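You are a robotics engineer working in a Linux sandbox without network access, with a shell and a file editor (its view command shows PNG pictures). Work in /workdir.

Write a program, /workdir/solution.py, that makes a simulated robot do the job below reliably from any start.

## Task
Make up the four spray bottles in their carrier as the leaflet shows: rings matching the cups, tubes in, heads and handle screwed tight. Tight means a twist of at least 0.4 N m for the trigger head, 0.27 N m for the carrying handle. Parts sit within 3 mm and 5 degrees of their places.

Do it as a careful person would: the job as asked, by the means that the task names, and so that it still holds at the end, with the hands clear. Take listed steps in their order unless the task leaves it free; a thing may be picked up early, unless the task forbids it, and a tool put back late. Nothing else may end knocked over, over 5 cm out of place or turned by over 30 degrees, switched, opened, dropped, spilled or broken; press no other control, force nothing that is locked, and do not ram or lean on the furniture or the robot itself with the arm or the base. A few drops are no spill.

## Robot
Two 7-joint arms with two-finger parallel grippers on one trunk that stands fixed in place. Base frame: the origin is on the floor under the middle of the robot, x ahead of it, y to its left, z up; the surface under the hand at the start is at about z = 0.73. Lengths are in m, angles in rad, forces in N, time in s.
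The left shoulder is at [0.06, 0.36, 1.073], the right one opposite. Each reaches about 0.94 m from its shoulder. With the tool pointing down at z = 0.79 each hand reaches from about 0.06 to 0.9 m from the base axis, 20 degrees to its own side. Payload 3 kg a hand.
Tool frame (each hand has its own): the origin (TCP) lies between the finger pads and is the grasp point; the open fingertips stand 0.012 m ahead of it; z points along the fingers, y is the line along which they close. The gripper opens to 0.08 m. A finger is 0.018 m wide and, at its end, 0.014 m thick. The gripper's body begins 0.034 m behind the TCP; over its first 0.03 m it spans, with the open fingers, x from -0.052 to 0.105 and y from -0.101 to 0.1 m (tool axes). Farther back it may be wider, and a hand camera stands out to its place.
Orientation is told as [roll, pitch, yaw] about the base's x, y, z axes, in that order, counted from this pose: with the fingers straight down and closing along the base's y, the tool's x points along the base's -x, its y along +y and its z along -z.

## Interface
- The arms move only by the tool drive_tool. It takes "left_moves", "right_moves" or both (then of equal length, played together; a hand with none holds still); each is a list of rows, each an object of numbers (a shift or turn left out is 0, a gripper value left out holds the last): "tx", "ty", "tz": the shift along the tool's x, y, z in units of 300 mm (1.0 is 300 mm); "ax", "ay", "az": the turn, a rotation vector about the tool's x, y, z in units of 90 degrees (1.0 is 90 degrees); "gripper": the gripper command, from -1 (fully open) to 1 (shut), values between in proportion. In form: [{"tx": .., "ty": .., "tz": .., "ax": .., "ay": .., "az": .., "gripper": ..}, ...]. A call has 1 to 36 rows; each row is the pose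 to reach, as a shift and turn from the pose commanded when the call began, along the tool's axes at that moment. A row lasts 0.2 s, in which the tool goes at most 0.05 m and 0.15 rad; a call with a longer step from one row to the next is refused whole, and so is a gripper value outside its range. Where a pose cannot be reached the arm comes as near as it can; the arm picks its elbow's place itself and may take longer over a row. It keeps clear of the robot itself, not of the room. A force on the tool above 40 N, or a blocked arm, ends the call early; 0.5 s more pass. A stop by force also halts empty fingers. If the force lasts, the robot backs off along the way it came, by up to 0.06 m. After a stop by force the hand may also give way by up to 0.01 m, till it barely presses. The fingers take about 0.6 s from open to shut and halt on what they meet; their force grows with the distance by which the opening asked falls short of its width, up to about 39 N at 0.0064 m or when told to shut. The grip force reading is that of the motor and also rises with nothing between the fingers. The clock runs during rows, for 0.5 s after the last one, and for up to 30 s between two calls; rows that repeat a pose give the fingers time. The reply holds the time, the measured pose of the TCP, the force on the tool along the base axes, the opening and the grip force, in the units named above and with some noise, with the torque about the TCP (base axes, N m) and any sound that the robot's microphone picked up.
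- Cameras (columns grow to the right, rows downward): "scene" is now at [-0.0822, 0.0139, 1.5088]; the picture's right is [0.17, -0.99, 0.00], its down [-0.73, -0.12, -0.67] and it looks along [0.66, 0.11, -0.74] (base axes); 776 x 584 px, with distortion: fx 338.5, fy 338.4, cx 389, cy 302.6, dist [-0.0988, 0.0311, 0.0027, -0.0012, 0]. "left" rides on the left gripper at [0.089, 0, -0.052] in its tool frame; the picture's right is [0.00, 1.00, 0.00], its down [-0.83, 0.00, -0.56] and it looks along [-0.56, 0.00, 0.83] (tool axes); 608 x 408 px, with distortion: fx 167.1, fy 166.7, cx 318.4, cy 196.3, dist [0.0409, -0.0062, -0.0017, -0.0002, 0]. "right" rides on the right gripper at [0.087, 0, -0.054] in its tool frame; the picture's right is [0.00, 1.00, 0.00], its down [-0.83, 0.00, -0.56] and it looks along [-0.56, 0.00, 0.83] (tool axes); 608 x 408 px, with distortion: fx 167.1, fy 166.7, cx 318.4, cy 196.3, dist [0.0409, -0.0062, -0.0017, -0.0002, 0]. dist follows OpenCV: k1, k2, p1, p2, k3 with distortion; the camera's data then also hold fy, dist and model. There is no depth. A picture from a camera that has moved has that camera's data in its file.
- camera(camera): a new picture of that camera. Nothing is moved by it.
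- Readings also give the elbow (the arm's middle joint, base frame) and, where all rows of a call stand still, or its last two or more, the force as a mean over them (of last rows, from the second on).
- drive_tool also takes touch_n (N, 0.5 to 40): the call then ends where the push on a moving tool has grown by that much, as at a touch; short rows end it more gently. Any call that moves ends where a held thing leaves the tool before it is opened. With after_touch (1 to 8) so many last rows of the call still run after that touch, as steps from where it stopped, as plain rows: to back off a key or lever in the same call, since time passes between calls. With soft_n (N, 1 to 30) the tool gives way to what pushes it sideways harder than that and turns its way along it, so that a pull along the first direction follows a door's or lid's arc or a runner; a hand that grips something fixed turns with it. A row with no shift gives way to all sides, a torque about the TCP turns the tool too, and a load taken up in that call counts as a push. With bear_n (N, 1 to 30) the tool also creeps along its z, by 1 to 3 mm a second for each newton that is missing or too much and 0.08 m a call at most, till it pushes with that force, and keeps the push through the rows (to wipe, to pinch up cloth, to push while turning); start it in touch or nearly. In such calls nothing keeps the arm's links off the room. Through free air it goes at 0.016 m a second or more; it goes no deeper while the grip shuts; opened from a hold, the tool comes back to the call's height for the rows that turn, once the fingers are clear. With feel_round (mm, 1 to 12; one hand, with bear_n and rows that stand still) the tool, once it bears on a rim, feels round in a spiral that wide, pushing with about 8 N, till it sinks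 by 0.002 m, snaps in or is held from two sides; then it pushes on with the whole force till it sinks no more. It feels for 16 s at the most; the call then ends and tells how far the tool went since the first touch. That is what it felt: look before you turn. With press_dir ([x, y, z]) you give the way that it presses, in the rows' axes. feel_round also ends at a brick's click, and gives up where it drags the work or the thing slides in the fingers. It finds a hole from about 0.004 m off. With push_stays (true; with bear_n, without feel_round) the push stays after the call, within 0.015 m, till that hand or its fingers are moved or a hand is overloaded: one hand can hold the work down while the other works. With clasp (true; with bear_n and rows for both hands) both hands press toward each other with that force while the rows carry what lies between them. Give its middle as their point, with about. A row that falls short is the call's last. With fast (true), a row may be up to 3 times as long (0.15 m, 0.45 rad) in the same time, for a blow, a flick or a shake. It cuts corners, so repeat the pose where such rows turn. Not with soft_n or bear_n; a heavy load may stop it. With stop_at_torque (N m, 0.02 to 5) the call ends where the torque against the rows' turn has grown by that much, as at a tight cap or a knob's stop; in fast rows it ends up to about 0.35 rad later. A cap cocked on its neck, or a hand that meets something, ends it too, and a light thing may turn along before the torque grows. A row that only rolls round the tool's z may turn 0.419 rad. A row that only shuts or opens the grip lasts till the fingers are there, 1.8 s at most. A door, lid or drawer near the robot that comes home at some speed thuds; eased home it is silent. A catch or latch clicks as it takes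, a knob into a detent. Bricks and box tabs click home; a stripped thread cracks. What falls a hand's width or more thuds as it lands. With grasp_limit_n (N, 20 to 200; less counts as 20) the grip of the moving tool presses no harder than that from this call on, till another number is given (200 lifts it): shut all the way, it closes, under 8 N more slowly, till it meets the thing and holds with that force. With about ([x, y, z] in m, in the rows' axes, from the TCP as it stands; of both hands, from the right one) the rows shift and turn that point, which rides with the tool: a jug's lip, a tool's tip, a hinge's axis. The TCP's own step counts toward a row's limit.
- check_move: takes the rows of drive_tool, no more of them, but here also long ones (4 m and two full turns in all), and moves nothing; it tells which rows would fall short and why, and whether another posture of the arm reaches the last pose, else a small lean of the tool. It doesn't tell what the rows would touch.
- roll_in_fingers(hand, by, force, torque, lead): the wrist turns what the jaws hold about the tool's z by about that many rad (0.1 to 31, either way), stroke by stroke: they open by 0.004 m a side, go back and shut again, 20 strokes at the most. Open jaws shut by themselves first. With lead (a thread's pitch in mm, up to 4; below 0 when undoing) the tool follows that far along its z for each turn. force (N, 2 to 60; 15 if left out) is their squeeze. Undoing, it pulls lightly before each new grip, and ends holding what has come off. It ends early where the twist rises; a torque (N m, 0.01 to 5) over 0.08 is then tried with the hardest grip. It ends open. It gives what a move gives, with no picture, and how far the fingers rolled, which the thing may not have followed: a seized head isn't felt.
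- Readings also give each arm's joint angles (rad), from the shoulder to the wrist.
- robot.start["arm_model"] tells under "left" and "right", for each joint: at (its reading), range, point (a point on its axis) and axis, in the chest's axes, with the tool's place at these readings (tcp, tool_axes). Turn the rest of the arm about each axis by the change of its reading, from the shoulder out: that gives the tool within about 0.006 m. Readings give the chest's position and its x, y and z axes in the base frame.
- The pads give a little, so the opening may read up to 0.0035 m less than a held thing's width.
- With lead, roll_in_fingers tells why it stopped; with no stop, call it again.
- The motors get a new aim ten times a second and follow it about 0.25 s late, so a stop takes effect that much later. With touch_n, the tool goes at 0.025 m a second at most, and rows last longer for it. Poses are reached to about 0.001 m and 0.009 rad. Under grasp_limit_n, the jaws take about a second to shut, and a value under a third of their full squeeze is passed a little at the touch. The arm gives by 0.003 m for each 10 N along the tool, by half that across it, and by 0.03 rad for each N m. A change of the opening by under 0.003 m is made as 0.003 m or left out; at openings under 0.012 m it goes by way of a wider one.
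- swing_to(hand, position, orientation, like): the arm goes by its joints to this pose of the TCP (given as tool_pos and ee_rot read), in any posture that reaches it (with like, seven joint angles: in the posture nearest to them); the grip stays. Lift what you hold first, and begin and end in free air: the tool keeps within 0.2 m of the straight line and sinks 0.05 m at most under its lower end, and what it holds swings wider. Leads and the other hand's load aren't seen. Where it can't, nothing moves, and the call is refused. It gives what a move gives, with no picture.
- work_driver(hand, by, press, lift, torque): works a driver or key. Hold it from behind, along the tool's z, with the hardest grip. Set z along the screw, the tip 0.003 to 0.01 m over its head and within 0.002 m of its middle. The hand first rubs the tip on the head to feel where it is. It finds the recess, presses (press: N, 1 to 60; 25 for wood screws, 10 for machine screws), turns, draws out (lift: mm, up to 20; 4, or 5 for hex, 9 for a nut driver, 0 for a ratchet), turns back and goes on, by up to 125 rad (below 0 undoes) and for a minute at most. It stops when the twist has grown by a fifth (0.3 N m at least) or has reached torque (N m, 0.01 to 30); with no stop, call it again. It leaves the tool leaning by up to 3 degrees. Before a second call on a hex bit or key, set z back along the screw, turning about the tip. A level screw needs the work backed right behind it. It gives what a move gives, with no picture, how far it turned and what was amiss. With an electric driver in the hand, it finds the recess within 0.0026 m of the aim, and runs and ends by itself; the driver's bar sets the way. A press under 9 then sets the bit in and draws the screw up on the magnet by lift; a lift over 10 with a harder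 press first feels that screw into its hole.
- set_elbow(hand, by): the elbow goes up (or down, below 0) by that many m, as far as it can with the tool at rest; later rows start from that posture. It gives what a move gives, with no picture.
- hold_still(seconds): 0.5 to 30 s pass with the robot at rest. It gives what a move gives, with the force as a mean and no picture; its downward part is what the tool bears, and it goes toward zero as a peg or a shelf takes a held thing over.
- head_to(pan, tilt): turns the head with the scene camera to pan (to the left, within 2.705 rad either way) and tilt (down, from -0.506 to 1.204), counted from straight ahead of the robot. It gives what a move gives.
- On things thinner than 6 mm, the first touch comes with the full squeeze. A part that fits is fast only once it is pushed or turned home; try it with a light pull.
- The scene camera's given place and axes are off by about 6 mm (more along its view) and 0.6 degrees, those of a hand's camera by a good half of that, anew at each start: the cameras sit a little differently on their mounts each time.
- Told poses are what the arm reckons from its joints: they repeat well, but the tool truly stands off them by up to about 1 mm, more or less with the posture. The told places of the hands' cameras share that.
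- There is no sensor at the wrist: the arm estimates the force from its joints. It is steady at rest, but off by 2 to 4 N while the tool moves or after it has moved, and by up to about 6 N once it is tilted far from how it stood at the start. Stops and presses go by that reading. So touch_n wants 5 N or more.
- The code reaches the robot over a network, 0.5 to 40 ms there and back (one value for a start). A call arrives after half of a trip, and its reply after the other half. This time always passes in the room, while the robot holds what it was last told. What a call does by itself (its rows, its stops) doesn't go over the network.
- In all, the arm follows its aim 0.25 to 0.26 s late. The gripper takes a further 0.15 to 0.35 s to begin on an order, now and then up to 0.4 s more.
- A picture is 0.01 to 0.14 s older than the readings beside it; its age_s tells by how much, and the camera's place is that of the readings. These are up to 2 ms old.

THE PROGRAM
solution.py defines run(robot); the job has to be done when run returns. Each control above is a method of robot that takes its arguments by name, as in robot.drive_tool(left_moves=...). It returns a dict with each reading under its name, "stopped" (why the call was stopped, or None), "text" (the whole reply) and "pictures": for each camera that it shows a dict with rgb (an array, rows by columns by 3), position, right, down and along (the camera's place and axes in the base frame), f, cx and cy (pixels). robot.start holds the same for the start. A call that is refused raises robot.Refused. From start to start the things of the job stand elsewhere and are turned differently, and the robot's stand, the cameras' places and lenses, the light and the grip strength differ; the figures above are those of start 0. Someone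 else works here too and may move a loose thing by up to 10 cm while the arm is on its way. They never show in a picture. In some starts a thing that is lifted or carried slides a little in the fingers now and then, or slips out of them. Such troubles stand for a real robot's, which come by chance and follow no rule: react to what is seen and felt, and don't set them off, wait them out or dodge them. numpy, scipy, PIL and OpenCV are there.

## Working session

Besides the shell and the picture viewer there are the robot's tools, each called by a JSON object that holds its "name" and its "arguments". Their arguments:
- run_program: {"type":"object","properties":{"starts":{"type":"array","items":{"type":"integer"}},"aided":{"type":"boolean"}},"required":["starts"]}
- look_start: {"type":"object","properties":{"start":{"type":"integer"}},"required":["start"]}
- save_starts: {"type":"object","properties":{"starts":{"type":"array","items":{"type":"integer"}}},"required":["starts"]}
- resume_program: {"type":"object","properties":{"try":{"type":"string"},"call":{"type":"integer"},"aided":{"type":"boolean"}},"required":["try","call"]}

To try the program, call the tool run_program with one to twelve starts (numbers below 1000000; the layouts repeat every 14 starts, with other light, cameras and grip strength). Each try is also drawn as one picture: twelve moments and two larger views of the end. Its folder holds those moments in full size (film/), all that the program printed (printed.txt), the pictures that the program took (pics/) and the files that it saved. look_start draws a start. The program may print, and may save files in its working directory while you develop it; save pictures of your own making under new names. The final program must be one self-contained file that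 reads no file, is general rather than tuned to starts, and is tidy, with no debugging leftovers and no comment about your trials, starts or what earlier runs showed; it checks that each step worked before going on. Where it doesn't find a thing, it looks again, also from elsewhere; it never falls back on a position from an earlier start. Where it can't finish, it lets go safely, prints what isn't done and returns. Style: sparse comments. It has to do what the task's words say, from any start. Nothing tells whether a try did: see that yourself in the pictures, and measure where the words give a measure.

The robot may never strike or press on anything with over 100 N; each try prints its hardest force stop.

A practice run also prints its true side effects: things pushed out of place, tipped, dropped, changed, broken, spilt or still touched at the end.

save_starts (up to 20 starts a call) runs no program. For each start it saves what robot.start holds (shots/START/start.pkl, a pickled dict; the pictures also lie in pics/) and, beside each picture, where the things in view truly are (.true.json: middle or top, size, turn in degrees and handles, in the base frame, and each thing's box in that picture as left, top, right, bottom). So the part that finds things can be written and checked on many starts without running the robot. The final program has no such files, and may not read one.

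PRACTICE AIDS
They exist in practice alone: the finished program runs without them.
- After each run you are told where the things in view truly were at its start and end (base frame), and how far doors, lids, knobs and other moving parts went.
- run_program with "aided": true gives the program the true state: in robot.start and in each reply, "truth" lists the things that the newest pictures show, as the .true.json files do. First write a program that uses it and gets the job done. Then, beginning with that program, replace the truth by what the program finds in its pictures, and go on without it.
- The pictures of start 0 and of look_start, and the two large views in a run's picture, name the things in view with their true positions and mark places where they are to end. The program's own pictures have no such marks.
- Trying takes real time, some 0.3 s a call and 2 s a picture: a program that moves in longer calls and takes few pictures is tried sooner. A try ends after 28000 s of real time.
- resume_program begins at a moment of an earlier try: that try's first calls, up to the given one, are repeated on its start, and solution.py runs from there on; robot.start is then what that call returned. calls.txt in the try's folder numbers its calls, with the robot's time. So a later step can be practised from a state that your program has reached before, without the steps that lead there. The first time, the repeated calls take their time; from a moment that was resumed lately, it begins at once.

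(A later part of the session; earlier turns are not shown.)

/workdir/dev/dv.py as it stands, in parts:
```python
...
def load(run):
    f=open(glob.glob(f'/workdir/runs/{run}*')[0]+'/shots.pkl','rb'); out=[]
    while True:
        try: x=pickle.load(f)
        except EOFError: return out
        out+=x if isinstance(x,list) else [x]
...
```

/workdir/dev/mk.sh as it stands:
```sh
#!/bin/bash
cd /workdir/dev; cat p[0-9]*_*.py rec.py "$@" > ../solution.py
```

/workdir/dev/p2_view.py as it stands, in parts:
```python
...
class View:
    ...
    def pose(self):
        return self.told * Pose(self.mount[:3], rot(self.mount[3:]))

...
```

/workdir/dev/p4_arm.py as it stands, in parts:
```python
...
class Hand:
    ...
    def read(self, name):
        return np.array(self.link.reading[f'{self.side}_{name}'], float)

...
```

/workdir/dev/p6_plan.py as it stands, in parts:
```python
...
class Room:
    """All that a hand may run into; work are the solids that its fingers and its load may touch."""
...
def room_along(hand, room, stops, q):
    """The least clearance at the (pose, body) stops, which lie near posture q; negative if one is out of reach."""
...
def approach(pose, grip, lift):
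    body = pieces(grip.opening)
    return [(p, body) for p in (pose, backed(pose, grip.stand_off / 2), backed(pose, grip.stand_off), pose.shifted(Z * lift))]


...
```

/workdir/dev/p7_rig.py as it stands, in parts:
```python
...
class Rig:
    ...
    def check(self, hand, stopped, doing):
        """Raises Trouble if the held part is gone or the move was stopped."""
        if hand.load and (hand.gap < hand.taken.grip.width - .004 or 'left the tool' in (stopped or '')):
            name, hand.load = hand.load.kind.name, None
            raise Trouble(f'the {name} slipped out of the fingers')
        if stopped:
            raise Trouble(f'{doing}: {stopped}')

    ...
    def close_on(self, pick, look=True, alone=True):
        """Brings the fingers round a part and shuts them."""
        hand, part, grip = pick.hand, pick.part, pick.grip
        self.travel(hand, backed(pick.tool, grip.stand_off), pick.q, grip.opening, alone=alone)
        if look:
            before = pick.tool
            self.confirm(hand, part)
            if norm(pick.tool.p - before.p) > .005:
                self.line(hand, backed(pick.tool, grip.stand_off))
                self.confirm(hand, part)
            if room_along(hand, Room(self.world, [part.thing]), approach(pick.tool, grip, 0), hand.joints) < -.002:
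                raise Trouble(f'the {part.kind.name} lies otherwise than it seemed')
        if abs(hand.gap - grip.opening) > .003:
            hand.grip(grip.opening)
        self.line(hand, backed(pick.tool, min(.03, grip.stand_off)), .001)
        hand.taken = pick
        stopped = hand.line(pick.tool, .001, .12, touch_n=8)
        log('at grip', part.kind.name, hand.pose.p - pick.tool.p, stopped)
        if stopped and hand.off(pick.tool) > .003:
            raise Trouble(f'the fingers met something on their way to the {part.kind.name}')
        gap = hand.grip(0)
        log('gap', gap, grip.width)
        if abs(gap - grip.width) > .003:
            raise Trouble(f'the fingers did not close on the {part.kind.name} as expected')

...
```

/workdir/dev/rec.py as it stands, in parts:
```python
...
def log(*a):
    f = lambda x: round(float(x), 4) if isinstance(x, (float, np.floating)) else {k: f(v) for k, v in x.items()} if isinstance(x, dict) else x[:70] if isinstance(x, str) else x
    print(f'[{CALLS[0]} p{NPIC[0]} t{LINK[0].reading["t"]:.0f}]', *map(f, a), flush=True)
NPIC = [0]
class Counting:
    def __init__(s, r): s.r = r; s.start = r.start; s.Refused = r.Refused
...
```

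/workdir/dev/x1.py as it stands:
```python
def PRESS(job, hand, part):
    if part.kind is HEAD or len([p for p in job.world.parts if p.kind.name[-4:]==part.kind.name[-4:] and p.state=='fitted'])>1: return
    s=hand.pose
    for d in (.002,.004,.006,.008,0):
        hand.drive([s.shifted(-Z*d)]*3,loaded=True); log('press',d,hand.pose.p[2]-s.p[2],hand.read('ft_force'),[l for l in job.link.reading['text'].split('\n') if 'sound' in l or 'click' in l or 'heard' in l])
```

{"name": "run_program", "arguments": {"starts": [1]}}

```text
start 1: the program ran to its end; ended at 389 s after 310 calls; force stops 0; side effects: none; picture: runs/020_start1/film.png
truly, at the start (base frame, m): clear bottle middle [0.44, 0.414, 0.816], turned 85.0 degrees; red neck ring middle [0.425, 0.107, 0.747], turned -72.0 degrees; dip tube middle [0.731, -0.143, 0.818], turned -90.0 degrees; clear bottle middle [0.562, 0.35, 0.816], turned -83.0 degrees; blue neck ring middle [0.486, 0.301, 0.747], turned 41.0 degrees; dip tube middle [0.73, -0.197, 0.818], turned -90.0 degrees; clear bottle middle [0.723, 0.197, 0.816], turned 59.0 degrees; yellow neck ring middle [0.547, 0.458, 0.747], turned 74.0 degrees; dip tube middle [0.729, -0.251, 0.818], turned -90.0 degrees; clear bottle middle [0.739, 0.379, 0.816], turned -169.0 degrees; green neck ring middle [0.598, 0.233, 0.747], turned 32.0 degrees; dip tube middle [0.73, -0.307, 0.818], turned -90.0 degrees; trigger head middle [0.501, -0.055, 0.754], turned -7.0 degrees; trigger head middle [0.612, -0.097, 0.754], turned -79.0 degrees; trigger head middle [0.498, -0.379, 0.75], turned 72.0 degrees; trigger head middle [0.513, -0.122, 0.754], turned -7.0 degrees
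truly, at the end (base frame, m): clear bottle middle [0.694, 0.108, 0.822], turned 55.0 degrees; red neck ring middle [0.425, 0.107, 0.747], turned -72.0 degrees; dip tube middle [0.731, -0.143, 0.818], turned -90.0 degrees; clear bottle middle [0.692, 0.004, 0.822], turned -130.0 degrees; blue neck ring middle [0.486, 0.301, 0.747], turned 41.0 degrees; dip tube middle [0.73, -0.197, 0.818], turned -90.0 degrees; clear bottle middle [0.792, 0.153, 0.8], turned 96.0 degrees; yellow neck ring middle [0.547, 0.458, 0.747], turned 74.0 degrees; dip tube middle [0.729, -0.251, 0.818], turned -90.0 degrees; clear bottle middle [0.588, 0.003, 0.822], turned 54.0 degrees; green neck ring middle [0.598, 0.233, 0.747], turned 32.0 degrees; dip tube middle [0.73, -0.307, 0.818], turned -90.0 degrees; trigger head middle [0.501, -0.055, 0.754], turned -7.0 degrees; trigger head middle [0.612, -0.097, 0.754], turned -79.0 degrees; trigger head middle [0.498, -0.379, 0.75], turned 72.0 degrees; trigger head middle [0.513, -0.122, 0.754], turned -7.0 degrees
6853 0.6074
[287 p72 t364] found blue ring [0.4853 0.3023 0.7477] [0.0051 0.0104 0.9999] 0.856 0.895
[287 p72 t364] found green ring [0.5972 0.2338 0.7479] [-0.0139  0.0256  0.9996] 0.8877 0.9181
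[287 p72 t364] found red ring [0.4245 0.1076 0.748 ] [0.0057 0.0033 1.    ] 0.8272 0.9137
[287 p72 t364] found yellow ring [0.5466 0.4591 0.7484] [-0.0204 -0.0041  0.9998] 0.7283 0.8211
[287 p72 t364] found bottle [0.7896 0.1075 0.761 ] [-0.899   0.4377 -0.0124] 0.4414 0.1138
trying again: no bottle is to be seen
[310 p79 t389] home handle [0.6891 0.4401 0.7428] 0.625
[310 p79 t389] home dip tube [ 0.7311 -0.142   0.7413] 0.735
[310 p79 t389] home dip tube [ 0.7298 -0.1962  0.741 ] 0.6702
[310 p79 t389] home dip tube [ 0.728  -0.251   0.7411] 0.5154
[310 p79 t389] home dip tube [ 0.7298 -0.3066  0.7411] 0.5431
[310 p79 t389] found trigger head [ 0.5125 -0.122   0.7544] [-0.1109 -0.9807 -0.1611] 0.6362 0.8321
[310 p79 t389] found trigger head [ 0.4969 -0.3788  0.7497] [ 0.9576 -0.2644 -0.1146] 0.6278 0.7825
[310 p79 t389] found trigger head [ 0.6108 -0.0966  0.7547] [-0.9723 -0.1906 -0.1357] 0.6725 0.6767
[310 p79 t389] found trigger head [ 0.4998 -0.0547  0.7548] [-0.1227 -0.9785 -0.1659] 0.6069 0.7642
[310 p79 t389] found blue ring [0.4854 0.3024 0.7478] [-0.0055 -0.0011  1.    ] 0.8988 0.8756
[310 p79 t389] found green ring [0.5976 0.2342 0.7477] [-0.0114 -0.0102  0.9999] 0.9047 0.9515
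[310 p79 t389] found red ring [0.4244 0.108  0.7476] [ 0.0098 -0.0226  0.9997] 0.8072 0.8761
[310 p79 t389] found yellow ring [0.5466 0.4598 0.7482] [-0.0051 -0.006   1.    ] 0.7041 0.684
[310 p79 t389] found bottle [0.7711 0.1169 0.7564] [-0.9611  0.2755 -0.0209] 0.4544 0.1244
trying again: no bottle is to be seen
stopping: it failed time and again
not done: bottle in the red cup; ring at the blue cup; ring at the green cup; ring at the red cup; ring at the yellow cup; tube at the blue cup; tube at the green cup; tube at the red cup; tube at the yellow cup; head at the blue cup; head screwed down at the blue cup; head tight at the blue cup; nozzle outward at the blue cup; head at the green cup; head screwed down at the green cup; head tight at the green cup; nozzle outward at the green cup; head at the red cup; head screwed down at the red cup; head tight at the red cup; nozzle outward at the red cup; head at the yellow cup; head screwed down at the yellow cup; head tight at the yellow cup; nozzle outward at the yellow cup; handle on, and tight
[310 p79 t389] end cpu 68 wall 487
```

```bash
cd /workdir; head -90 runs/020_start1/printed.txt | cut -c1-230
```

```text
[13 p4 t22] calibrated left [-0.0001  0.0024  0.0047  0.0001 -0.0024  0.0005] [0.6395 0.0565 0.7408] 0.8493
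[22 p7 t41] calibrated right [-0.0009  0.0007 -0.0031 -0.0043  0.0024  0.0022] [0.6394 0.0548 0.7407] 0.8914
[47 p14 t67] home handle [0.6886 0.44   0.7424] 0.6416
[47 p14 t67] home dip tube [ 0.7289 -0.1424  0.7422] 0.5567
[47 p14 t67] home dip tube [ 0.728  -0.1965  0.742 ] 0.5823
[47 p14 t67] home dip tube [ 0.7275 -0.2501  0.7415] 0.4354
[47 p14 t67] home dip tube [ 0.7291 -0.3068  0.7417] 0.6243
[47 p14 t67] found trigger head [ 0.4977 -0.3789  0.7496] [ 0.9582 -0.2605 -0.1185] 0.7211 0.8545
[47 p14 t67] found trigger head [ 0.6111 -0.0968  0.755 ] [-0.971  -0.192  -0.1428] 0.6849 0.6719
[47 p14 t67] found trigger head [ 0.4999 -0.055   0.7547] [-0.1208 -0.9806 -0.1543] 0.6254 0.7607
[47 p14 t67] found trigger head [ 0.5127 -0.1218  0.7549] [-0.1089 -0.982  -0.1543] 0.62 0.8354
[47 p14 t67] found blue ring [0.4849 0.3019 0.748 ] [0.0086 0.0063 0.9999] 0.9135 0.9224
[47 p14 t67] found green ring [0.5972 0.2337 0.748 ] [0.0021 0.0091 1.    ] 0.7533 0.8347
[47 p14 t67] found red ring [0.4241 0.1078 0.748 ] [ 0.0064 -0.0063  1.    ] 0.8319 0.9265
[47 p14 t67] found yellow ring [0.5464 0.4596 0.7481] [-0.018  -0.009   0.9998] 0.5961 0.603
[47 p14 t67] found bottle [0.561  0.3512 0.8166] [0.0043 0.0036 1.    ] 0.7715 0.7455
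[47 p14 t67] found bottle [0.7379 0.3798 0.8171] [0.0013 0.     1.    ] 0.7394 0.682
[47 p14 t67] found bottle [0.439  0.4154 0.817 ] [-0.0018 -0.0005  1.    ] 0.6728 0.704
[47 p14 t67] found bottle [0.7227 0.1977 0.8162] [ 0.006  -0.0023  1.    ] 0.6011 0.4227
[47 p14 t67] === step 0 fit_bottle(1,) cpu 11 wall 81
[47 p14 t67] pick bottle left [0.7227 0.1977 0.8162] 0 0.0235 0.0147
[50 p15 t78] confirm bottle [0.7234 0.1981 0.8164] [0.0007 0.0005 0.0002] [-0.0501 -0.1415  0.1551] 0.6575
[52 p15 t81] at grip bottle [ 0.0002 -0.0004  0.0005] None
[53 p15 t82] gap 0.023 0.0235
trying again: the bottle slipped out of the fingers
[81 p22 t110] home handle [0.69   0.4404 0.7433] 0.7459
[81 p22 t110] home dip tube [ 0.7312 -0.1425  0.7415] 0.4238
[81 p22 t110] home dip tube [ 0.7297 -0.1966  0.7414] 0.5212
[81 p22 t110] home dip tube [ 0.7288 -0.2508  0.741 ] 0.5769
[81 p22 t110] home dip tube [ 0.7299 -0.3068  0.7411] 0.7833
[81 p22 t110] found trigger head [ 0.4975 -0.379   0.7499] [ 0.9571 -0.2653 -0.1167] 0.7256 0.8736
[81 p22 t110] found trigger head [ 0.5129 -0.1219  0.7545] [-0.107  -0.9819 -0.1562] 0.6435 0.731
[81 p22 t110] found trigger head [ 0.5    -0.055   0.7544] [-0.1193 -0.9805 -0.1561] 0.6317 0.7535
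[81 p22 t110] found trigger head [ 0.6118 -0.0967  0.7543] [-0.969  -0.1942 -0.1527] 0.6883 0.6447
[81 p22 t110] found blue ring [0.4854 0.3022 0.7478] [0.0074 0.0126 0.9999] 0.8626 0.9109
[81 p22 t110] found green ring [0.5973 0.2337 0.748 ] [-0.0043  0.0114  0.9999] 0.8453 0.9351
[81 p22 t110] found red ring [0.4243 0.108  0.7478] [-0.0028  0.0085  1.    ] 0.8334 0.9036
[81 p22 t110] found yellow ring [0.5466 0.459  0.7484] [-0.0121 -0.0059  0.9999] 0.4371 0.7
[81 p22 t110] found bottle [0.5614 0.3513 0.8167] [ 0.0019 -0.0011  1.    ] 0.6948 0.6847
[81 p22 t110] found bottle [0.7386 0.3796 0.8164] [-0.0004 -0.0004  1.    ] 0.6896 0.6286
[81 p22 t110] found bottle [0.4394 0.4155 0.8166] [ 0.0007 -0.0026  1.    ] 0.6589 0.6754
[81 p22 t110] found bottle [0.7899 0.058  0.761 ] [ 0.5168 -0.8561  0.002 ] 0.3879 0.0851
[81 p22 t110] pick bottle left [0.5614 0.3513 0.8167] 0 0.0235 0.0268
[84 p23 t119] confirm bottle [0.5613 0.3512 0.8165] [-0.0001 -0.0001 -0.0001] [ 0.0551 -0.303   0.9426] 0.7532
[86 p23 t123] at grip bottle [0.0004 0.0001 0.0004] None
[87 p23 t124] gap 0.0232 0.0235
[91 p24 t129] hold bottle [ 0.0008 -0.0008 -0.0005] [ 0.3948 -0.529   0.558 ] 0.7663
[91 p24 t129] marks [0.     0.0013 0.0001] 0.7855
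[94 p24 t136] insert 0.0011 [-0.      0.0003  0.0011] [ 1.1 -1.4  0.9] stopped in row 19 (left hand): the force on the tool changed by as muc
[95 p24 t138] press 0.002 0.0 [ 0.3 -0.8  4. ] []
[96 p24 t139] press 0.004 -0.0001 [-0.3  0.5  6.7] []
[97 p24 t140] press 0.006 -0.0002 [-0.3  0.5  9. ] []
[98 p24 t141] press 0.008 -0.0003 [-0.5  0.7 12.3] []
[99 p24 t142] press 0 0.0002 [ 0.8 -1.2 -1.4] []
[101 p24 t145] === step 1 fit_bottle(0,) cpu 21 wall 178
[101 p24 t145] pick bottle left [0.4394 0.4155 0.8166] 0 0.0235 0.3873
[104 p25 t149] confirm bottle [0.4391 0.4157 0.8158] [-0.0003  0.0002 -0.0008] [-0.0337  0.0353  0.5844] 0.6483
[106 p25 t152] at grip bottle [-0.0004  0.0001  0.0007] None
[107 p25 t154] gap 0.0235 0.0235
[111 p26 t159] hold bottle [-0.0015 -0.0004 -0.0015] [ 0.3541 -1.1166  0.1658] 0.7513
[111 p26 t159] marks [-0.0001  0.0009  0.0001] 0.8165
[115 p26 t167] insert 0.0014 [ 0.0009 -0.0004  0.0014] [-0.7  0.6  0.5] stopped in row 18 (left hand): the force on the tool changed by as muc
[117 p26 t170] === step 2 fit_bottle(3,) cpu 21 wall 209
[117 p26 t170] pick bottle left [0.7386 0.3796 0.8164] 0 0.0235 0.5981
[120 p27 t173] confirm bottle [0.7384 0.3801 0.8166] [-0.0002  0.0006  0.0002] [ 0.0056  0.0983 -1.4122] 0.6209
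trying again: the bottle lies otherwise than it seemed
[143 p34 t194] home handle [0.6886 0.4407 0.7426] 0.6767
[143 p34 t194] home dip tube [ 0.7313 -0.1419  0.7414] 0.708
[143 p34 t194] home dip tube [ 0.7303 -0.1969  0.7411] 0.4946
[143 p34 t194] home dip tube [ 0.729  -0.2508  0.741 ] 0.6
[143 p34 t194] home dip tube [ 0.7302 -0.3069  0.741 ] 0.6293
[143 p34 t194] found trigger head [ 0.5127 -0.122   0.7547] [-0.1102 -0.9807 -0.1615] 0.6546 0.8374
[143 p34 t194] found trigger head [ 0.4998 -0.0546  0.7551] [-0.1208 -0.979  -0.1639] 0.5995 0.8184
[143 p34 t194] found trigger head [ 0.6111 -0.0965  0.7549] [-0.9737 -0.1865 -0.1309] 0.66 0.7104
[143 p34 t194] found trigger head [ 0.4973 -0.3793  0.7492] [ 0.9578 -0.2644 -0.1131] 0.6274 0.7605
[143 p34 t194] found blue ring [0.4852 0.3023 0.7481] [0.0026 0.0022 1.    ] 0.9008 0.9491
[143 p34 t194] found green ring [0.5971 0.2341 0.7483] [-0.0032 -0.0022  1.    ] 0.8955 0.9806
[143 p34 t194] found red ring [0.4242 0.108  0.748 ] [ 0.0033 -0.0172  0.9998] 0.8136 0.9231
[143 p34 t194] found yellow ring [0.5464 0.4597 0.7488] [ 0.0152 -0.024   0.9996] 0.6917 0.7617
[143 p34 t194] found bottle [0.738  0.38   0.8177] [ 0.0004 -0.0024  1.    ] 0.6793 0.7094
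[143 p34 t194] found bottle [0.7685 0.1158 0.7569] [-0.9529  0.3032 -0.01  ] 0.4396 0.1528
[143 p34 t194] pick bottle left [0.738  0.38   0.8177] 15 0.0235 0.4465
[146 p35 t203] confirm bottle [0.7385 0.3803 0.8188] [0.0005 0.0003 0.0011] [ 0.004  -0.1895  0.7594] 0.7615
[150 p35 t208] at grip bottle [0.0006 0.0007 0.0002] None
[151 p35 t210] gap 0.0235 0.0235
trying again: the bottle slipped out of the fingers
[179 p42 t237] home handle [0.6888 0.4405 0.7422] 0.661
[179 p42 t237] home dip tube [ 0.7285 -0.1427  0.742 ] 0.5737
[179 p42 t237] home dip tube [ 0.7282 -0.1968  0.7418] 0.5159
[179 p42 t237] home dip tube [ 0.7279 -0.2508  0.7414] 0.5676
```

View /workdir/runs/020_start1/film.png

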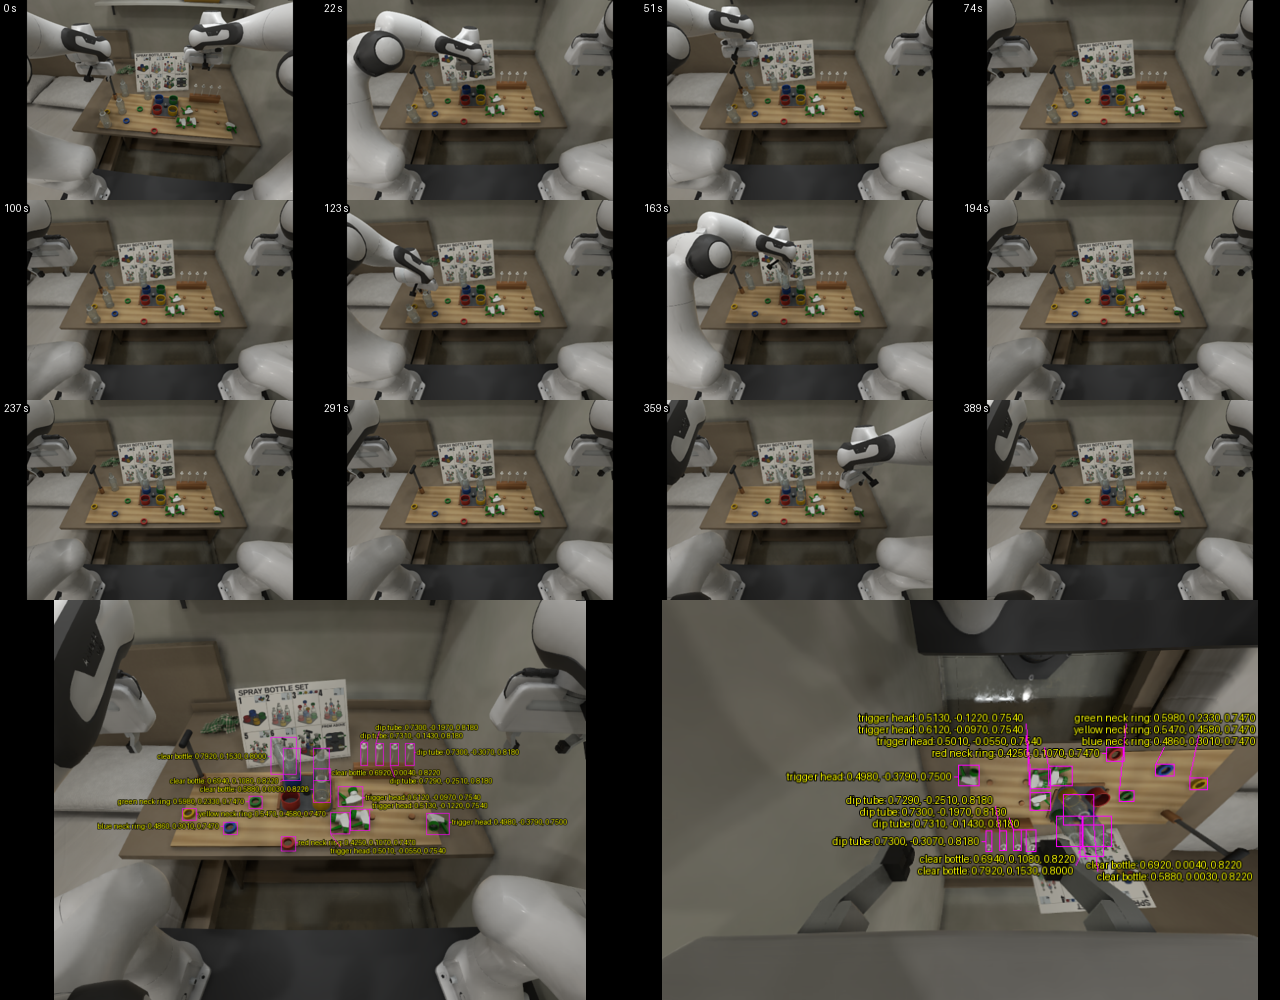

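```bash
cd /workdir; sed -n '50,60p;149,158p' runs/020_start1/calls.txt | cut -c1-200; grep -v "home\|found" runs/020_start1/printed.txt | sed -n 28,50p | cut -c1-200; ls runs/020_start1/film runs/020_start1/pics | head -30; python3 dev/show.py 020 15,16,21,35,36,41 3 0.8 1
```

```text
50 77.7 s camera
51 79.1 s drive_tool
52 81.3 s drive_tool
53 82.4 s drive_tool
54 83.8 s drive_tool
55 84.1 s check_move
56 85.9 s drive_tool
57 87.3 s drive_tool
58 89.2 s drive_tool
59 89.4 s check_move
60 92.8 s drive_tool
149 206.2 s drive_tool
150 208.3 s drive_tool
151 209.9 s drive_tool
152 211.3 s drive_tool
153 211.9 s check_move
154 213.8 s drive_tool
155 215.2 s drive_tool
156 217.1 s drive_tool
157 217.2 s check_move
158 219.4 s drive_tool
[115 p26 t167] insert 0.0014 [ 0.0009 -0.0004  0.0014] [-0.7  0.6  0.5] stopped in row 18 (left hand): the force on the tool changed by as muc
[117 p26 t170] === step 2 fit_bottle(3,) cpu 21 wall 209
[117 p26 t170] pick bottle left [0.7386 0.3796 0.8164] 0 0.0235 0.5981
[120 p27 t173] confirm bottle [0.7384 0.3801 0.8166] [-0.0002  0.0006  0.0002] [ 0.0056  0.0983 -1.4122] 0.6209
trying again: the bottle lies otherwise than it seemed
[143 p34 t194] pick bottle left [0.738  0.38   0.8177] 15 0.0235 0.4465
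[146 p35 t203] confirm bottle [0.7385 0.3803 0.8188] [0.0005 0.0003 0.0011] [ 0.004  -0.1895  0.7594] 0.7615
[150 p35 t208] at grip bottle [0.0006 0.0007 0.0002] None
[151 p35 t210] gap 0.0235 0.0235
trying again: the bottle slipped out of the fingers
[179 p42 t237] pick bottle left [0.7237 0.3503 0.8166] 0 0.0235 0.1017
[182 p43 t245] confirm bottle [0.724  0.3522 0.8171] [0.0004 0.0019 0.0004] [-0.0625 -0.1058  1.443 ] 0.7532
[185 p43 t250] at grip bottle [-0.0001 -0.0003 -0.0001] None
[186 p43 t251] gap 0.0235 0.0235
[190 p44 t259] hold bottle [ 0.0044  0.0009 -0.0008] [-0.1516 -0.3145  0.2408] 0.7794
[190 p44 t259] marks [ 0.0005  0.001  -0.0001] 0.6803
[193 p44 t266] insert 0.0011 [ 0.0001 -0.0002  0.0011] [ 1.6 -1.1 -1.8] stopped in row 18 (left hand): the force on the tool changed by as muc
[195 p44 t269] === step 3 fit_bottle(2,) cpu 37 wall 330
trying again: no bottle is to be seen
trying again: no bottle is to be seen
trying again: no bottle is to be seen
trying again: no bottle is to be seen
trying again: no bottle is to be seen
runs/020_start1/film:
00_0s.png
01_22s.png
02_51s.png
03_74s.png
04_100s.png
05_123s.png
06_163s.png
07_194s.png
08_237s.png
09_291s.png
10_359s.png
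11_389s.png

runs/020_start1/pics:
000_left.json
000_left.png
000_right.json
000_right.png
000_scene.json
000_scene.png
007_scene.json
007_scene.png
011_left.json
011_left.png
013_left.json
013_left.png
016_left.json
016_left.png
023_right.json
```

View /workdir/dev/a.png

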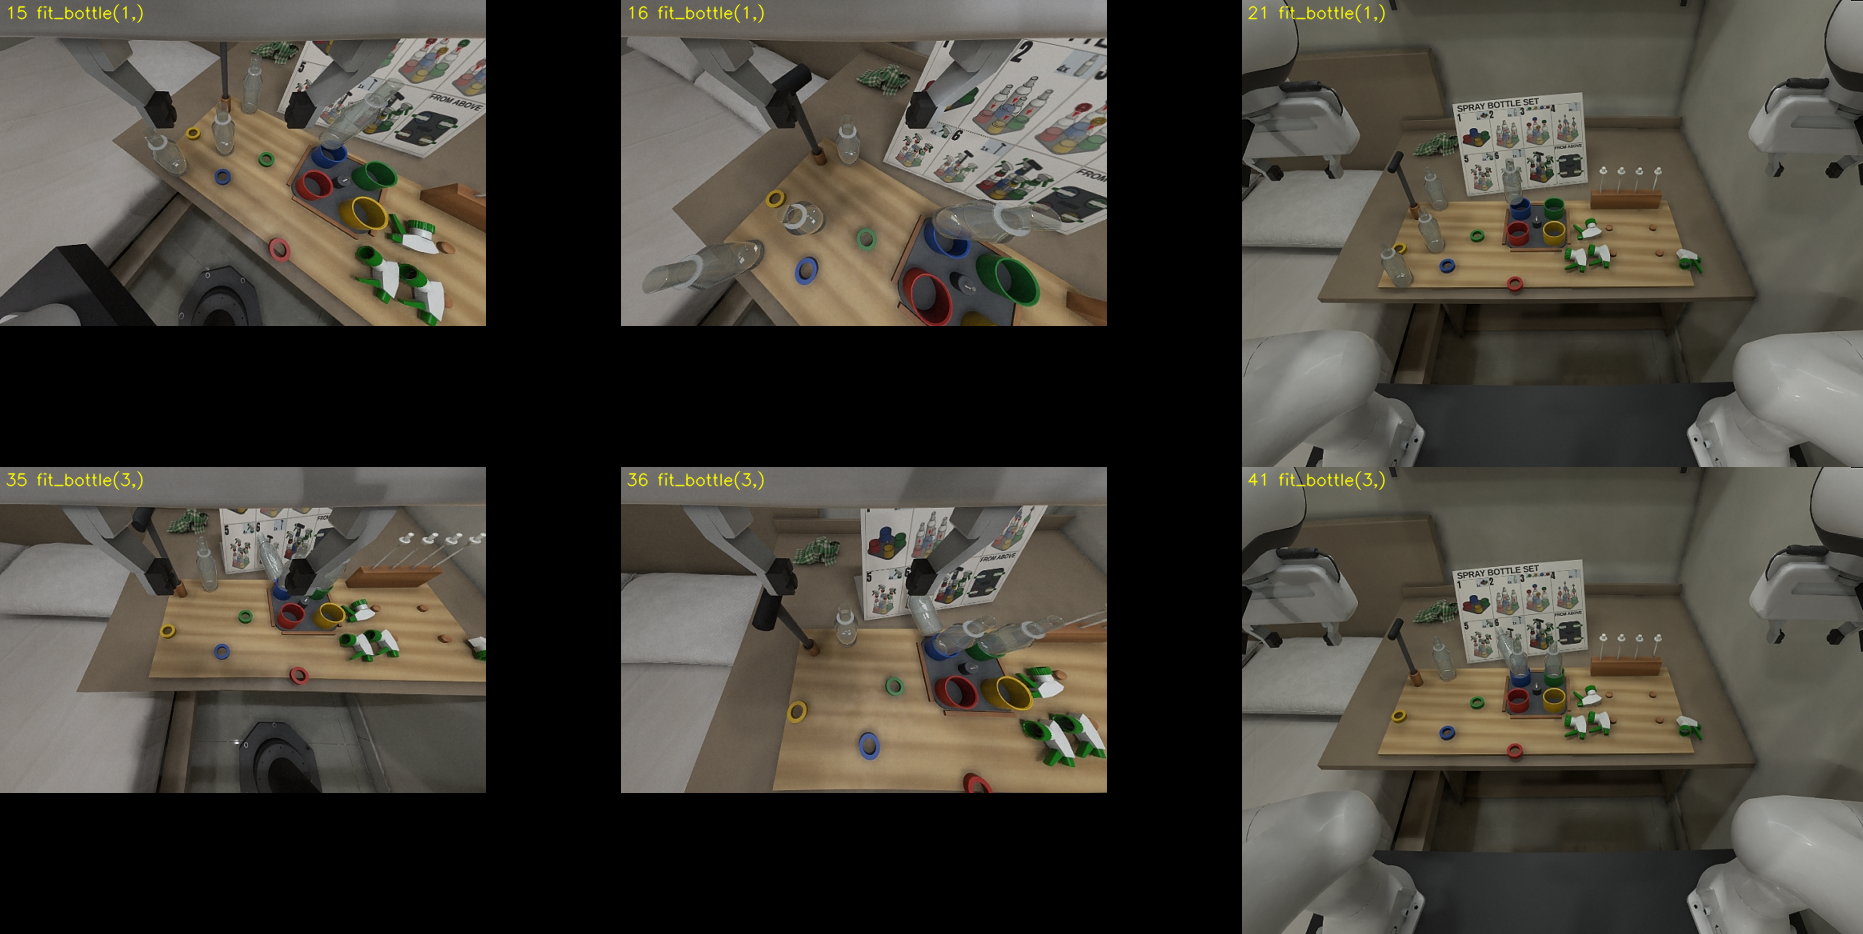

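```bash
cd /workdir/dev && python3 - <<'E'
def sub(f,a,b):
    s=open(f).read(); assert a in s,(f,a); open(f,'w').write(s.replace(a,b,1))
sub('rec.py',"*map(f, a), flush=True)","*map(f, a), flush=True, file=LOG)")
sub('rec.py',"NPIC = [0]\n","NPIC = [0]; LOG = open('log.txt', 'a'); _print = print\ndef print(*a, **k):\n    if 'file' in k: return _print(*a, **k)\n    log('!!', *[str(x) for x in a]); _print(*[str(x)[:110] for x in a])\n")
sub('rec.py',"x[:70]","x[:130]")
sub('p7_rig.py',"            name, hand.load = hand.load.kind.name, None\n","            log('SLIP', hand.load.kind.name, hand.pose.p, hand.gap, stopped)\n            name, hand.load = hand.load.kind.name, None\n")
sub('p7_rig.py',"""            if room_along(hand, Room(self.world, [part.thing]), approach(pick.tool, grip, 0), hand.joints) < -.002:
""","""            least = room_along(hand, Room(self.world, [part.thing]), approach(pick.tool, grip, 0), pick.q)
            log('room', least, hand.joints, pick.q)
            if least < -.002:
""")
E
bash mk.sh x1.py
```

```text
(no output)
```

{"name": "run_program", "arguments": {"starts": [4,7,8,9,10,11], "aided": true}}

```text
start 4: the program ran to its end; ended at 842 s after 549 calls; force stops 0; side effects: none; picture: runs/021_start4/film.png
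truly, at the start (base frame, m): clear bottle middle [0.486, 0.31, 0.816], turned -176.0 degrees; red neck ring middle [0.472, 0.21, 0.747], turned -177.0 degrees; dip tube middle [0.731, -0.193, 0.818], turned -90.0 degrees; clear bottle middle [0.583, 0.365, 0.816], turned 179.0 degrees; blue neck ring middle [0.462, 0.061, 0.747], turned 156.0 degrees; dip tube middle [0.73, -0.247, 0.818], turned -90.0 degrees; clear bottle middle [0.678, 0.236, 0.816], turned 32.0 degrees; yellow neck ring middle [0.495, 0.424, 0.747], turned -54.0 degrees; dip tube middle [0.729, -0.301, 0.818], turned -90.0 degrees; clear bottle middle [0.789, 0.362, 0.805], turned -55.0 degrees; green neck ring middle [0.606, 0.462, 0.736], turned -3.0 degrees; dip tube middle [0.73, -0.358, 0.818], turned -90.0 degrees; trigger head middle [0.423, -0.092, 0.752], turned -61.0 degrees; trigger head middle [0.499, -0.306, 0.754], turned -47.0 degrees; trigger head middle [0.602, -0.163, 0.754], turned -62.0 degrees; trigger head middle [0.644, -0.429, 0.75], turned 95.0 degrees
truly, at the end (base frame, m): clear bottle middle [0.692, 0.056, 0.822], turned 170.0 degrees; red neck ring middle [0.587, 0.058, 0.874], turned 152.0 degrees; dip tube middle [0.691, 0.055, 0.836], turned -91.0 degrees; clear bottle middle [0.588, -0.046, 0.822], turned 117.0 degrees; blue neck ring middle [0.692, 0.057, 0.874], turned -174.0 degrees; dip tube middle [0.693, -0.046, 0.836], turned -75.0 degrees; clear bottle middle [0.692, -0.047, 0.822], turned 16.0 degrees; yellow neck ring middle [0.588, -0.045, 0.874], turned -68.0 degrees; dip tube middle [0.792, -0.215, 0.737], turned -176.0 degrees; clear bottle middle [0.587, 0.057, 0.822], turned -58.0 degrees; green neck ring middle [0.691, -0.047, 0.874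], turned 12.0 degrees; dip tube middle [0.587, 0.058, 0.836], turned -44.0 degrees; trigger head middle [0.42, -0.092, 0.751], turned -59.0 degrees; trigger head middle [0.499, -0.306, 0.754], turned -47.0 degrees; trigger head middle [0.602, -0.163, 0.754], turned -62.0 degrees; trigger head middle [0.644, -0.429, 0.75], turned 94.0 degrees
trying again: the dip tube does not go into its place
trying again: no hand can take the dip tube
trying again: no hand can take the dip tube
trying again: no hand can take the dip tube
trying again: no hand can take the dip tube
trying again: no hand can take the dip tube
trying again: no hand can take the dip tube
stopping: it failed time and again
not done: tube at the yellow cup; head at the blue cup; head screwed down at the blue cup; head tight at the b

start 7: the program ran to its end; ended at 47 s after 26 calls; force stops 0; side effects: none; picture: runs/021_start7/film.png
truly, at the start (base frame, m): clear bottle middle [0.364, 0.361, 0.816], turned 170.0 degrees; red neck ring middle [0.33, 0.17, 0.747], turned 108.0 degrees; dip tube middle [0.631, -0.143, 0.818], turned -90.0 degrees; clear bottle middle [0.489, 0.23, 0.816], turned -41.0 degrees; blue neck ring middle [0.484, 0.421, 0.747], turned -44.0 degrees; dip tube middle [0.631, -0.197, 0.818], turned -90.0 degrees; clear bottle middle [0.61, 0.24, 0.816], turned -90.0 degrees; yellow neck ring middle [0.414, 0.5, 0.743], turned -97.0 degrees; dip tube middle [0.631, -0.253, 0.818], turned -90.0 degrees; clear bottle middle [0.774, 0.374, 0.757], turned 87.0 degrees; green neck ring middle [0.406, 0.075, 0.747], turned -91.0 degrees; dip tube middle [0.63, -0.307, 0.818], turned -90.0 degrees; trigger head middle [0.333, -0.002, 0.753], turned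 -83.0 degrees; trigger head middle [0.348, -0.111, 0.754], turned 49.0 degrees; trigger head middle [0.479, -0.142, 0.754], turned -20.0 degrees; trigger head middle [0.501, -0.4, 0.748], turned -176.0 degrees
truly, at the end (base frame, m): clear bottle middle [0.364, 0.361, 0.816], turned 170.0 degrees; red neck ring middle [0.33, 0.17, 0.747], turned 108.0 degrees; dip tube middle [0.631, -0.143, 0.818], turned -90.0 degrees; clear bottle middle [0.489, 0.23, 0.816], turned -41.0 degrees; blue neck ring middle [0.484, 0.421, 0.747], turned -44.0 degrees; dip tube middle [0.631, -0.197, 0.818], turned -90.0 degrees; clear bottle middle [0.61, 0.24, 0.816], turned -90.0 degrees; yellow neck ring middle [0.414, 0.5, 0.743], turned -97.0 degrees; dip tube middle [0.631, -0.253, 0.818], turned -90.0 degrees; clear bottle middle [0.774, 0.374, 0.757], turned 87.0 degrees; green neck ring middle [0.406, 0.075, 0.747], turned -91.0 degrees; dip tube middle [0.63, -0.307, 0.818], turned -90.0 degrees; trigger head middle [0.333, -0.002, 0.753], turned -83.0 degrees; trigger head middle [0.348, -0.111, 0.754], turned 49.0 degrees; trigger head middle [0.479, -0.142, 0.754], turned -20.0 degrees; trigger head middle [0.501, -0.4, 0.748], turned -176.0 degrees
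stopping: moving the right hand: stopped in row 12 (right hand): the arm was blocked; the commanded pose is now the meas
not done: everything

start 8: the program ran to its end; ended at 244 s after 203 calls; force stops 0; side effects: none; picture: runs/021_start8/film.png
truly, at the start (base frame, m): clear bottle middle [0.44, 0.152, 0.816], turned 85.0 degrees; red neck ring middle [0.45, 0.358, 0.747], turned 167.0 degrees; dip tube middle [0.581, -0.193, 0.818], turned -90.0 degrees; clear bottle middle [0.274, 0.249, 0.816], turned 17.0 degrees; blue neck ring middle [0.412, 0.237, 0.747], turned 160.0 degrees; dip tube middle [0.58, -0.247, 0.818], turned -90.0 degrees; clear bottle middle [0.56, 0.19, 0.816], turned -90.0 degrees; yellow neck ring middle [0.303, 0.463, 0.736], turned 104.0 degrees; dip tube middle [0.58, -0.302, 0.818], turned -90.0 degrees; clear bottle middle [0.709, 0.496, 0.757], turned -80.0 degrees; green neck ring middle [0.326, 0.018, 0.747], turned 100.0 degrees; dip tube middle [0.58, -0.357, 0.818], turned -90.0 degrees; trigger head middle [0.476, -0.45, 0.744], turned -54.0 degrees; trigger head middle [0.308, -0.356, 0.754], turned -76.0 degrees; trigger head middle [0.442, -0.184, 0.754], turned -70.0 degrees; trigger head middle [0.435, -0.268, 0.754], turned -1.0 degrees
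truly, at the end (base frame, m): clear bottle middle [0.543, 0.058, 0.822], turned 83.0 degrees; red neck ring middle [0.45, 0.358, 0.747], turned 167.0 degrees; dip tube middle [0.581, -0.193, 0.818], turned -90.0 degrees; clear bottle middle [0.274, 0.249, 0.816], turned 17.0 degrees; blue neck ring middle [0.412, 0.237, 0.747], turned 160.0 degrees; dip tube middle [0.58, -0.247, 0.818], turned -90.0 degrees; clear bottle middle [0.542, -0.046, 0.822], turned -118.0 degrees; yellow neck ring middle [0.303, 0.463, 0.736], turned 104.0 degrees; dip tube middle [0.58, -0.302, 0.818], turned -90.0 degrees; clear bottle middle [0.709, 0.496, 0.757], turned -80.0 degrees; green neck ring middle [0.326, 0.018, 0.747], turned 100.0 degrees; dip tube middle [0.58, -0.357, 0.818], turned -90.0 degrees; trigger head middle [0.476, -0.45, 0.744], turned -54.0 degrees; trigger head middle [0.308, -0.356, 0.754], turned -76.0 degrees; trigger head middle [0.442, -0.184, 0.754], turned -70.0 degrees; trigger head middle [0.435, -0.268, 0.754], turned -1.0 degrees
trying again: the right hand finds no way
trying again: the right hand finds no way
trying again: the right hand finds no way
trying again: the right hand finds no way
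trying again: the right hand finds no way
trying again: the right hand finds no way
stopping: it failed time and again
not done: bottle in the yellow cup; bottle in the red cup; ring at the blue cup; ring at the green cup; ring a

start 9: the program ran to its end; ended at 948 s after 626 calls; force stops 0; side effects: none; picture: runs/021_start9/film.png
truly, at the start (base frame, m): clear bottle middle [0.539, 0.312, 0.816], turned -77.0 degrees; red neck ring middle [0.552, 0.053, 0.747], turned 102.0 degrees; dip tube middle [0.681, -0.293, 0.818], turned -90.0 degrees; clear bottle middle [0.413, 0.136, 0.816], turned 113.0 degrees; blue neck ring middle [0.431, -0.01, 0.747], turned -112.0 degrees; dip tube middle [0.68, -0.347, 0.818], turned -90.0 degrees; clear bottle middle [0.681, 0.364, 0.805], turned -116.0 degrees; yellow neck ring middle [0.361, 0.295, 0.744], turned 25.0 degrees; dip tube middle [0.679, -0.401, 0.818], turned -90.0 degrees; clear bottle middle [0.684, 0.198, 0.816], turned 134.0 degrees; green neck ring middle [0.392, -0.087, 0.747], turned -21.0 degrees; dip tube middle [0.681, -0.458, 0.818], turned -90.0 degrees; trigger head middle [0.581, -0.248, 0.754], turned 11.0 degrees; trigger head middle [0.551, -0.345, 0.757], turned -167.0 degrees; trigger head middle [0.406, -0.495, 0.754], turned 116.0 degrees; trigger head middle [0.435, -0.299, 0.757], turned 127.0 degrees
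truly, at the end (base frame, m): clear bottle middle [0.538, -0.146, 0.822], turned -91.0 degrees; red neck ring middle [0.538, -0.042, 0.874], turned 88.0 degrees; dip tube middle [0.642, -0.044, 0.836], turned -69.0 degrees; clear bottle middle [0.643, -0.147, 0.822], turned 74.0 degrees; blue neck ring middle [0.643, -0.042, 0.874], turned -47.0 degrees; dip tube middle [0.737, -0.23, 0.737], turned -164.0 degrees; clear bottle middle [0.537, -0.043, 0.822], turned -92.0 degrees; yellow neck ring middle [0.539, -0.146, 0.874], turned 45.0 degrees; dip tube middle [0.615, -0.279, 0.748], turned -70.0 degrees; clear bottle middle [0.642, -0.043, 0.822], turned -13.0 degrees; green neck ring middle [0.643, -0.148, 0.874], turned -59.0 degrees; dip tube middle [0.797, -0.403, 0.737], turned -70.0 degrees; trigger head middle [0.582, -0.248, 0.754], turned 9.0 degrees; trigger head middle [0.55, -0.345, 0.757], turned -167.0 degrees; trigger head middle [0.406, -0.495, 0.754], turned 116.0 degrees; trigger head middle [0.434, -0.298, 0.757], turned 127.0 degrees
trying again: the bottle slipped out of the fingers
trying again: the green ring slipped out of the fingers
trying again: the dip tube does not go into its place
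trying again: the dip tube does not go into its place
trying again: no hand can take the dip tube
trying again: no hand can take the dip tube
trying again: the left hand finds no way
trying again: the left hand finds no way
trying again: the left hand finds no way
stopping: it failed time and again
the hands are not clear: the left hand finds no way
not done: tube at the red cup; tube at the yellow cup; head at the blue cup; head screwed down at the blue cup

start 10: the program ran to its end; ended at 1211 s after 804 calls; force stops 0; side effects: none; picture: runs/021_start10/film.png
truly, at the start (base frame, m): clear bottle middle [0.6, 0.497, 0.757], turned 0.0 degrees; red neck ring middle [0.612, 0.308, 0.747], turned 178.0 degrees; dip tube middle [0.731, -0.243, 0.818], turned -90.0 degrees; clear bottle middle [0.43, 0.299, 0.816], turned -152.0 degrees; blue neck ring middle [0.589, 0.183, 0.747], turned -141.0 degrees; dip tube middle [0.73, -0.297, 0.818], turned -90.0 degrees; clear bottle middle [0.675, 0.16, 0.816], turned -90.0 degrees; yellow neck ring middle [0.505, 0.398, 0.743], turned 114.0 degrees; dip tube middle [0.729, -0.351, 0.818], turned -90.0 degrees; clear bottle middle [0.788, 0.336, 0.805], turned -89.0 degrees; green neck ring middle [0.471, -0.028, 0.747], turned -103.0 degrees; dip tube middle [0.73, -0.408, 0.818], turned -90.0 degrees; trigger head middle [0.584, -0.499, 0.749], turned -124.0 degrees; trigger head middle [0.548, -0.348, 0.754], turned -132.0 degrees; trigger head middle [0.431, -0.1, 0.754], turned -163.0 degrees; trigger head middle [0.48, -0.187, 0.754], turned 67.0 degrees
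truly, at the end (base frame, m): clear bottle middle [0.587, 0.007, 0.822], turned 116.0 degrees; red neck ring middle [0.587, 0.006, 0.874], turned -160.0 degrees; dip tube middle [0.692, 0.01, 0.836], turned -4.0 degrees; clear bottle middle [0.692, 0.011, 0.822], turned -95.0 degrees; blue neck ring middle [0.691, 0.009, 0.874], turned -4.0 degrees; dip tube middle [0.691, -0.097, 0.836], turned -73.0 degrees; clear bottle middle [0.693, -0.096, 0.822], turned -104.0 degrees; yellow neck ring middle [0.588, -0.096, 0.874], turned -51.0 degrees; dip tube middle [0.525, -0.09, 0.752], turned -42.0 degrees; clear bottle middle [0.588, -0.096, 0.822], turned -65.0 degrees; green neck ring middle [0.692, -0.097, 0.874], turned -74.0 degrees; dip tube middle [0.589, -0.096, 0.836], turned -59.0 degrees; trigger head middle [0.584, -0.499, 0.749], turned -123.0 degrees; trigger head middle [0.548, -0.348, 0.754], turned -132.0 degrees; trigger head middle [0.692, 0.026, 0.915], turned -90.0 degrees; trigger head middle [0.48, -0.187, 0.754], turned 67.0 degrees
trying again: the bottle slipped out of the fingers
trying again: the trigger head can not be put in place as it is held
trying again: the trigger head can not be put in place as it is held
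trying again: the trigger head can not be put in place as it is held
trying again: moving the right hand: stopped in row 15 (right hand): the arm was blocked (forearm on something outside); the
trying again: the fingers met something on their way to the trigger head
trying again: the fingers met something on their way to the trigger head
trying again: the fingers met something on their way to the trigger head
trying again: the fingers met something on their way to the trigger head
trying again: the fingers met something on their way to the trigger head
trying again: the left hand finds no way
stopping: it failed time and again
the hands are not clear: the left hand finds no way
not done: head at the green cup; head screwed down at the green cup; head tight at the green cup; nozzle outwa

start 11: the program ran to its end; ended at 1047 s after 631 calls; force stops 0; side effects: set tube on the floor; picture: runs/021_start11/film.png
truly, at the start (base frame, m): clear bottle middle [0.508, 0.155, 0.816], turned -76.0 degrees; red neck ring middle [0.637, 0.255, 0.747], turned -110.0 degrees; dip tube middle [0.731, -0.243, 0.818], turned -90.0 degrees; clear bottle middle [0.506, 0.49, 0.757], turned -176.0 degrees; blue neck ring middle [0.429, -0.134, 0.747], turned 104.0 degrees; dip tube middle [0.73, -0.297, 0.818], turned -90.0 degrees; clear bottle middle [0.686, 0.137, 0.816], turned 57.0 degrees; yellow neck ring middle [0.494, 0.239, 0.747], turned 92.0 degrees; dip tube middle [0.729, -0.351, 0.818], turned -90.0 degrees; clear bottle middle [0.71, 0.245, 0.816], turned -90.0 degrees; green neck ring middle [0.415, 0.214, 0.745], turned 87.0 degrees; dip tube middle [0.73, -0.408, 0.818], turned -90.0 degrees; trigger head middle [0.626, -0.42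, 0.756], turned -88.0 degrees; trigger head middle [0.457, -0.252, 0.754], turned -21.0 degrees; trigger head middle [0.664, -0.237, 0.754], turned 101.0 degrees; trigger head middle [0.464, -0.375, 0.754], turned 35.0 degrees
truly, at the end (base frame, m): clear bottle middle [0.526, -0.072, 0.814], turned -87.0 degrees; red neck ring middle [0.452, -0.025, 0.877], turned 174.0 degrees; dip tube middle [0.551, 0.013, 0.845], turned -55.0 degrees; clear bottle middle [0.456, -0.025, 0.825], turned -177.0 degrees; blue neck ring middle [0.55, 0.013, 0.884], turned -152.0 degrees; dip tube middle [0.425, 0.164, 0.007], turned -80.0 degrees; clear bottle middle [0.553, 0.014, 0.831], turned 87.0 degrees; yellow neck ring middle [0.487, -0.123, 0.879], turned 34.0 degrees; dip tube middle [0.613, 0.048, 0.757], turned -27.0 degrees; clear bottle middle [0.492, -0.123, 0.827], turned 153.0 degrees; green neck ring middle [0.192, 0.057, 0.052], turned 16.0 degrees; dip tube middle [0.768, -0.367, 0.783], turned -150.0 degrees; trigger head middle [0.626, -0.42, 0.755], turned -87.0 degrees; trigger head middle [0.457, -0.252, 0.754], turned -21.0 degrees; trigger head middle [0.664, -0.237, 0.754], turned 101.0 degrees; trigger head middle [0.464, -0.375, 0.754], turned 35.0 degrees
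trying again: the dip tube does not go into its place
trying again: the dip tube does not go into its place
trying again: no dip tube is to be seen
trying again: no dip tube is to be seen
trying again: no dip tube is to be seen
trying again: no dip tube is to be seen
trying again: no dip tube is to be seen
trying again: the left hand finds no way
stopping: it failed time and again
the hands are not clear: the left hand finds no way
not done: tube at the yellow cup; head at the blue cup; head screwed down at the blue cup; head tight at the b
```

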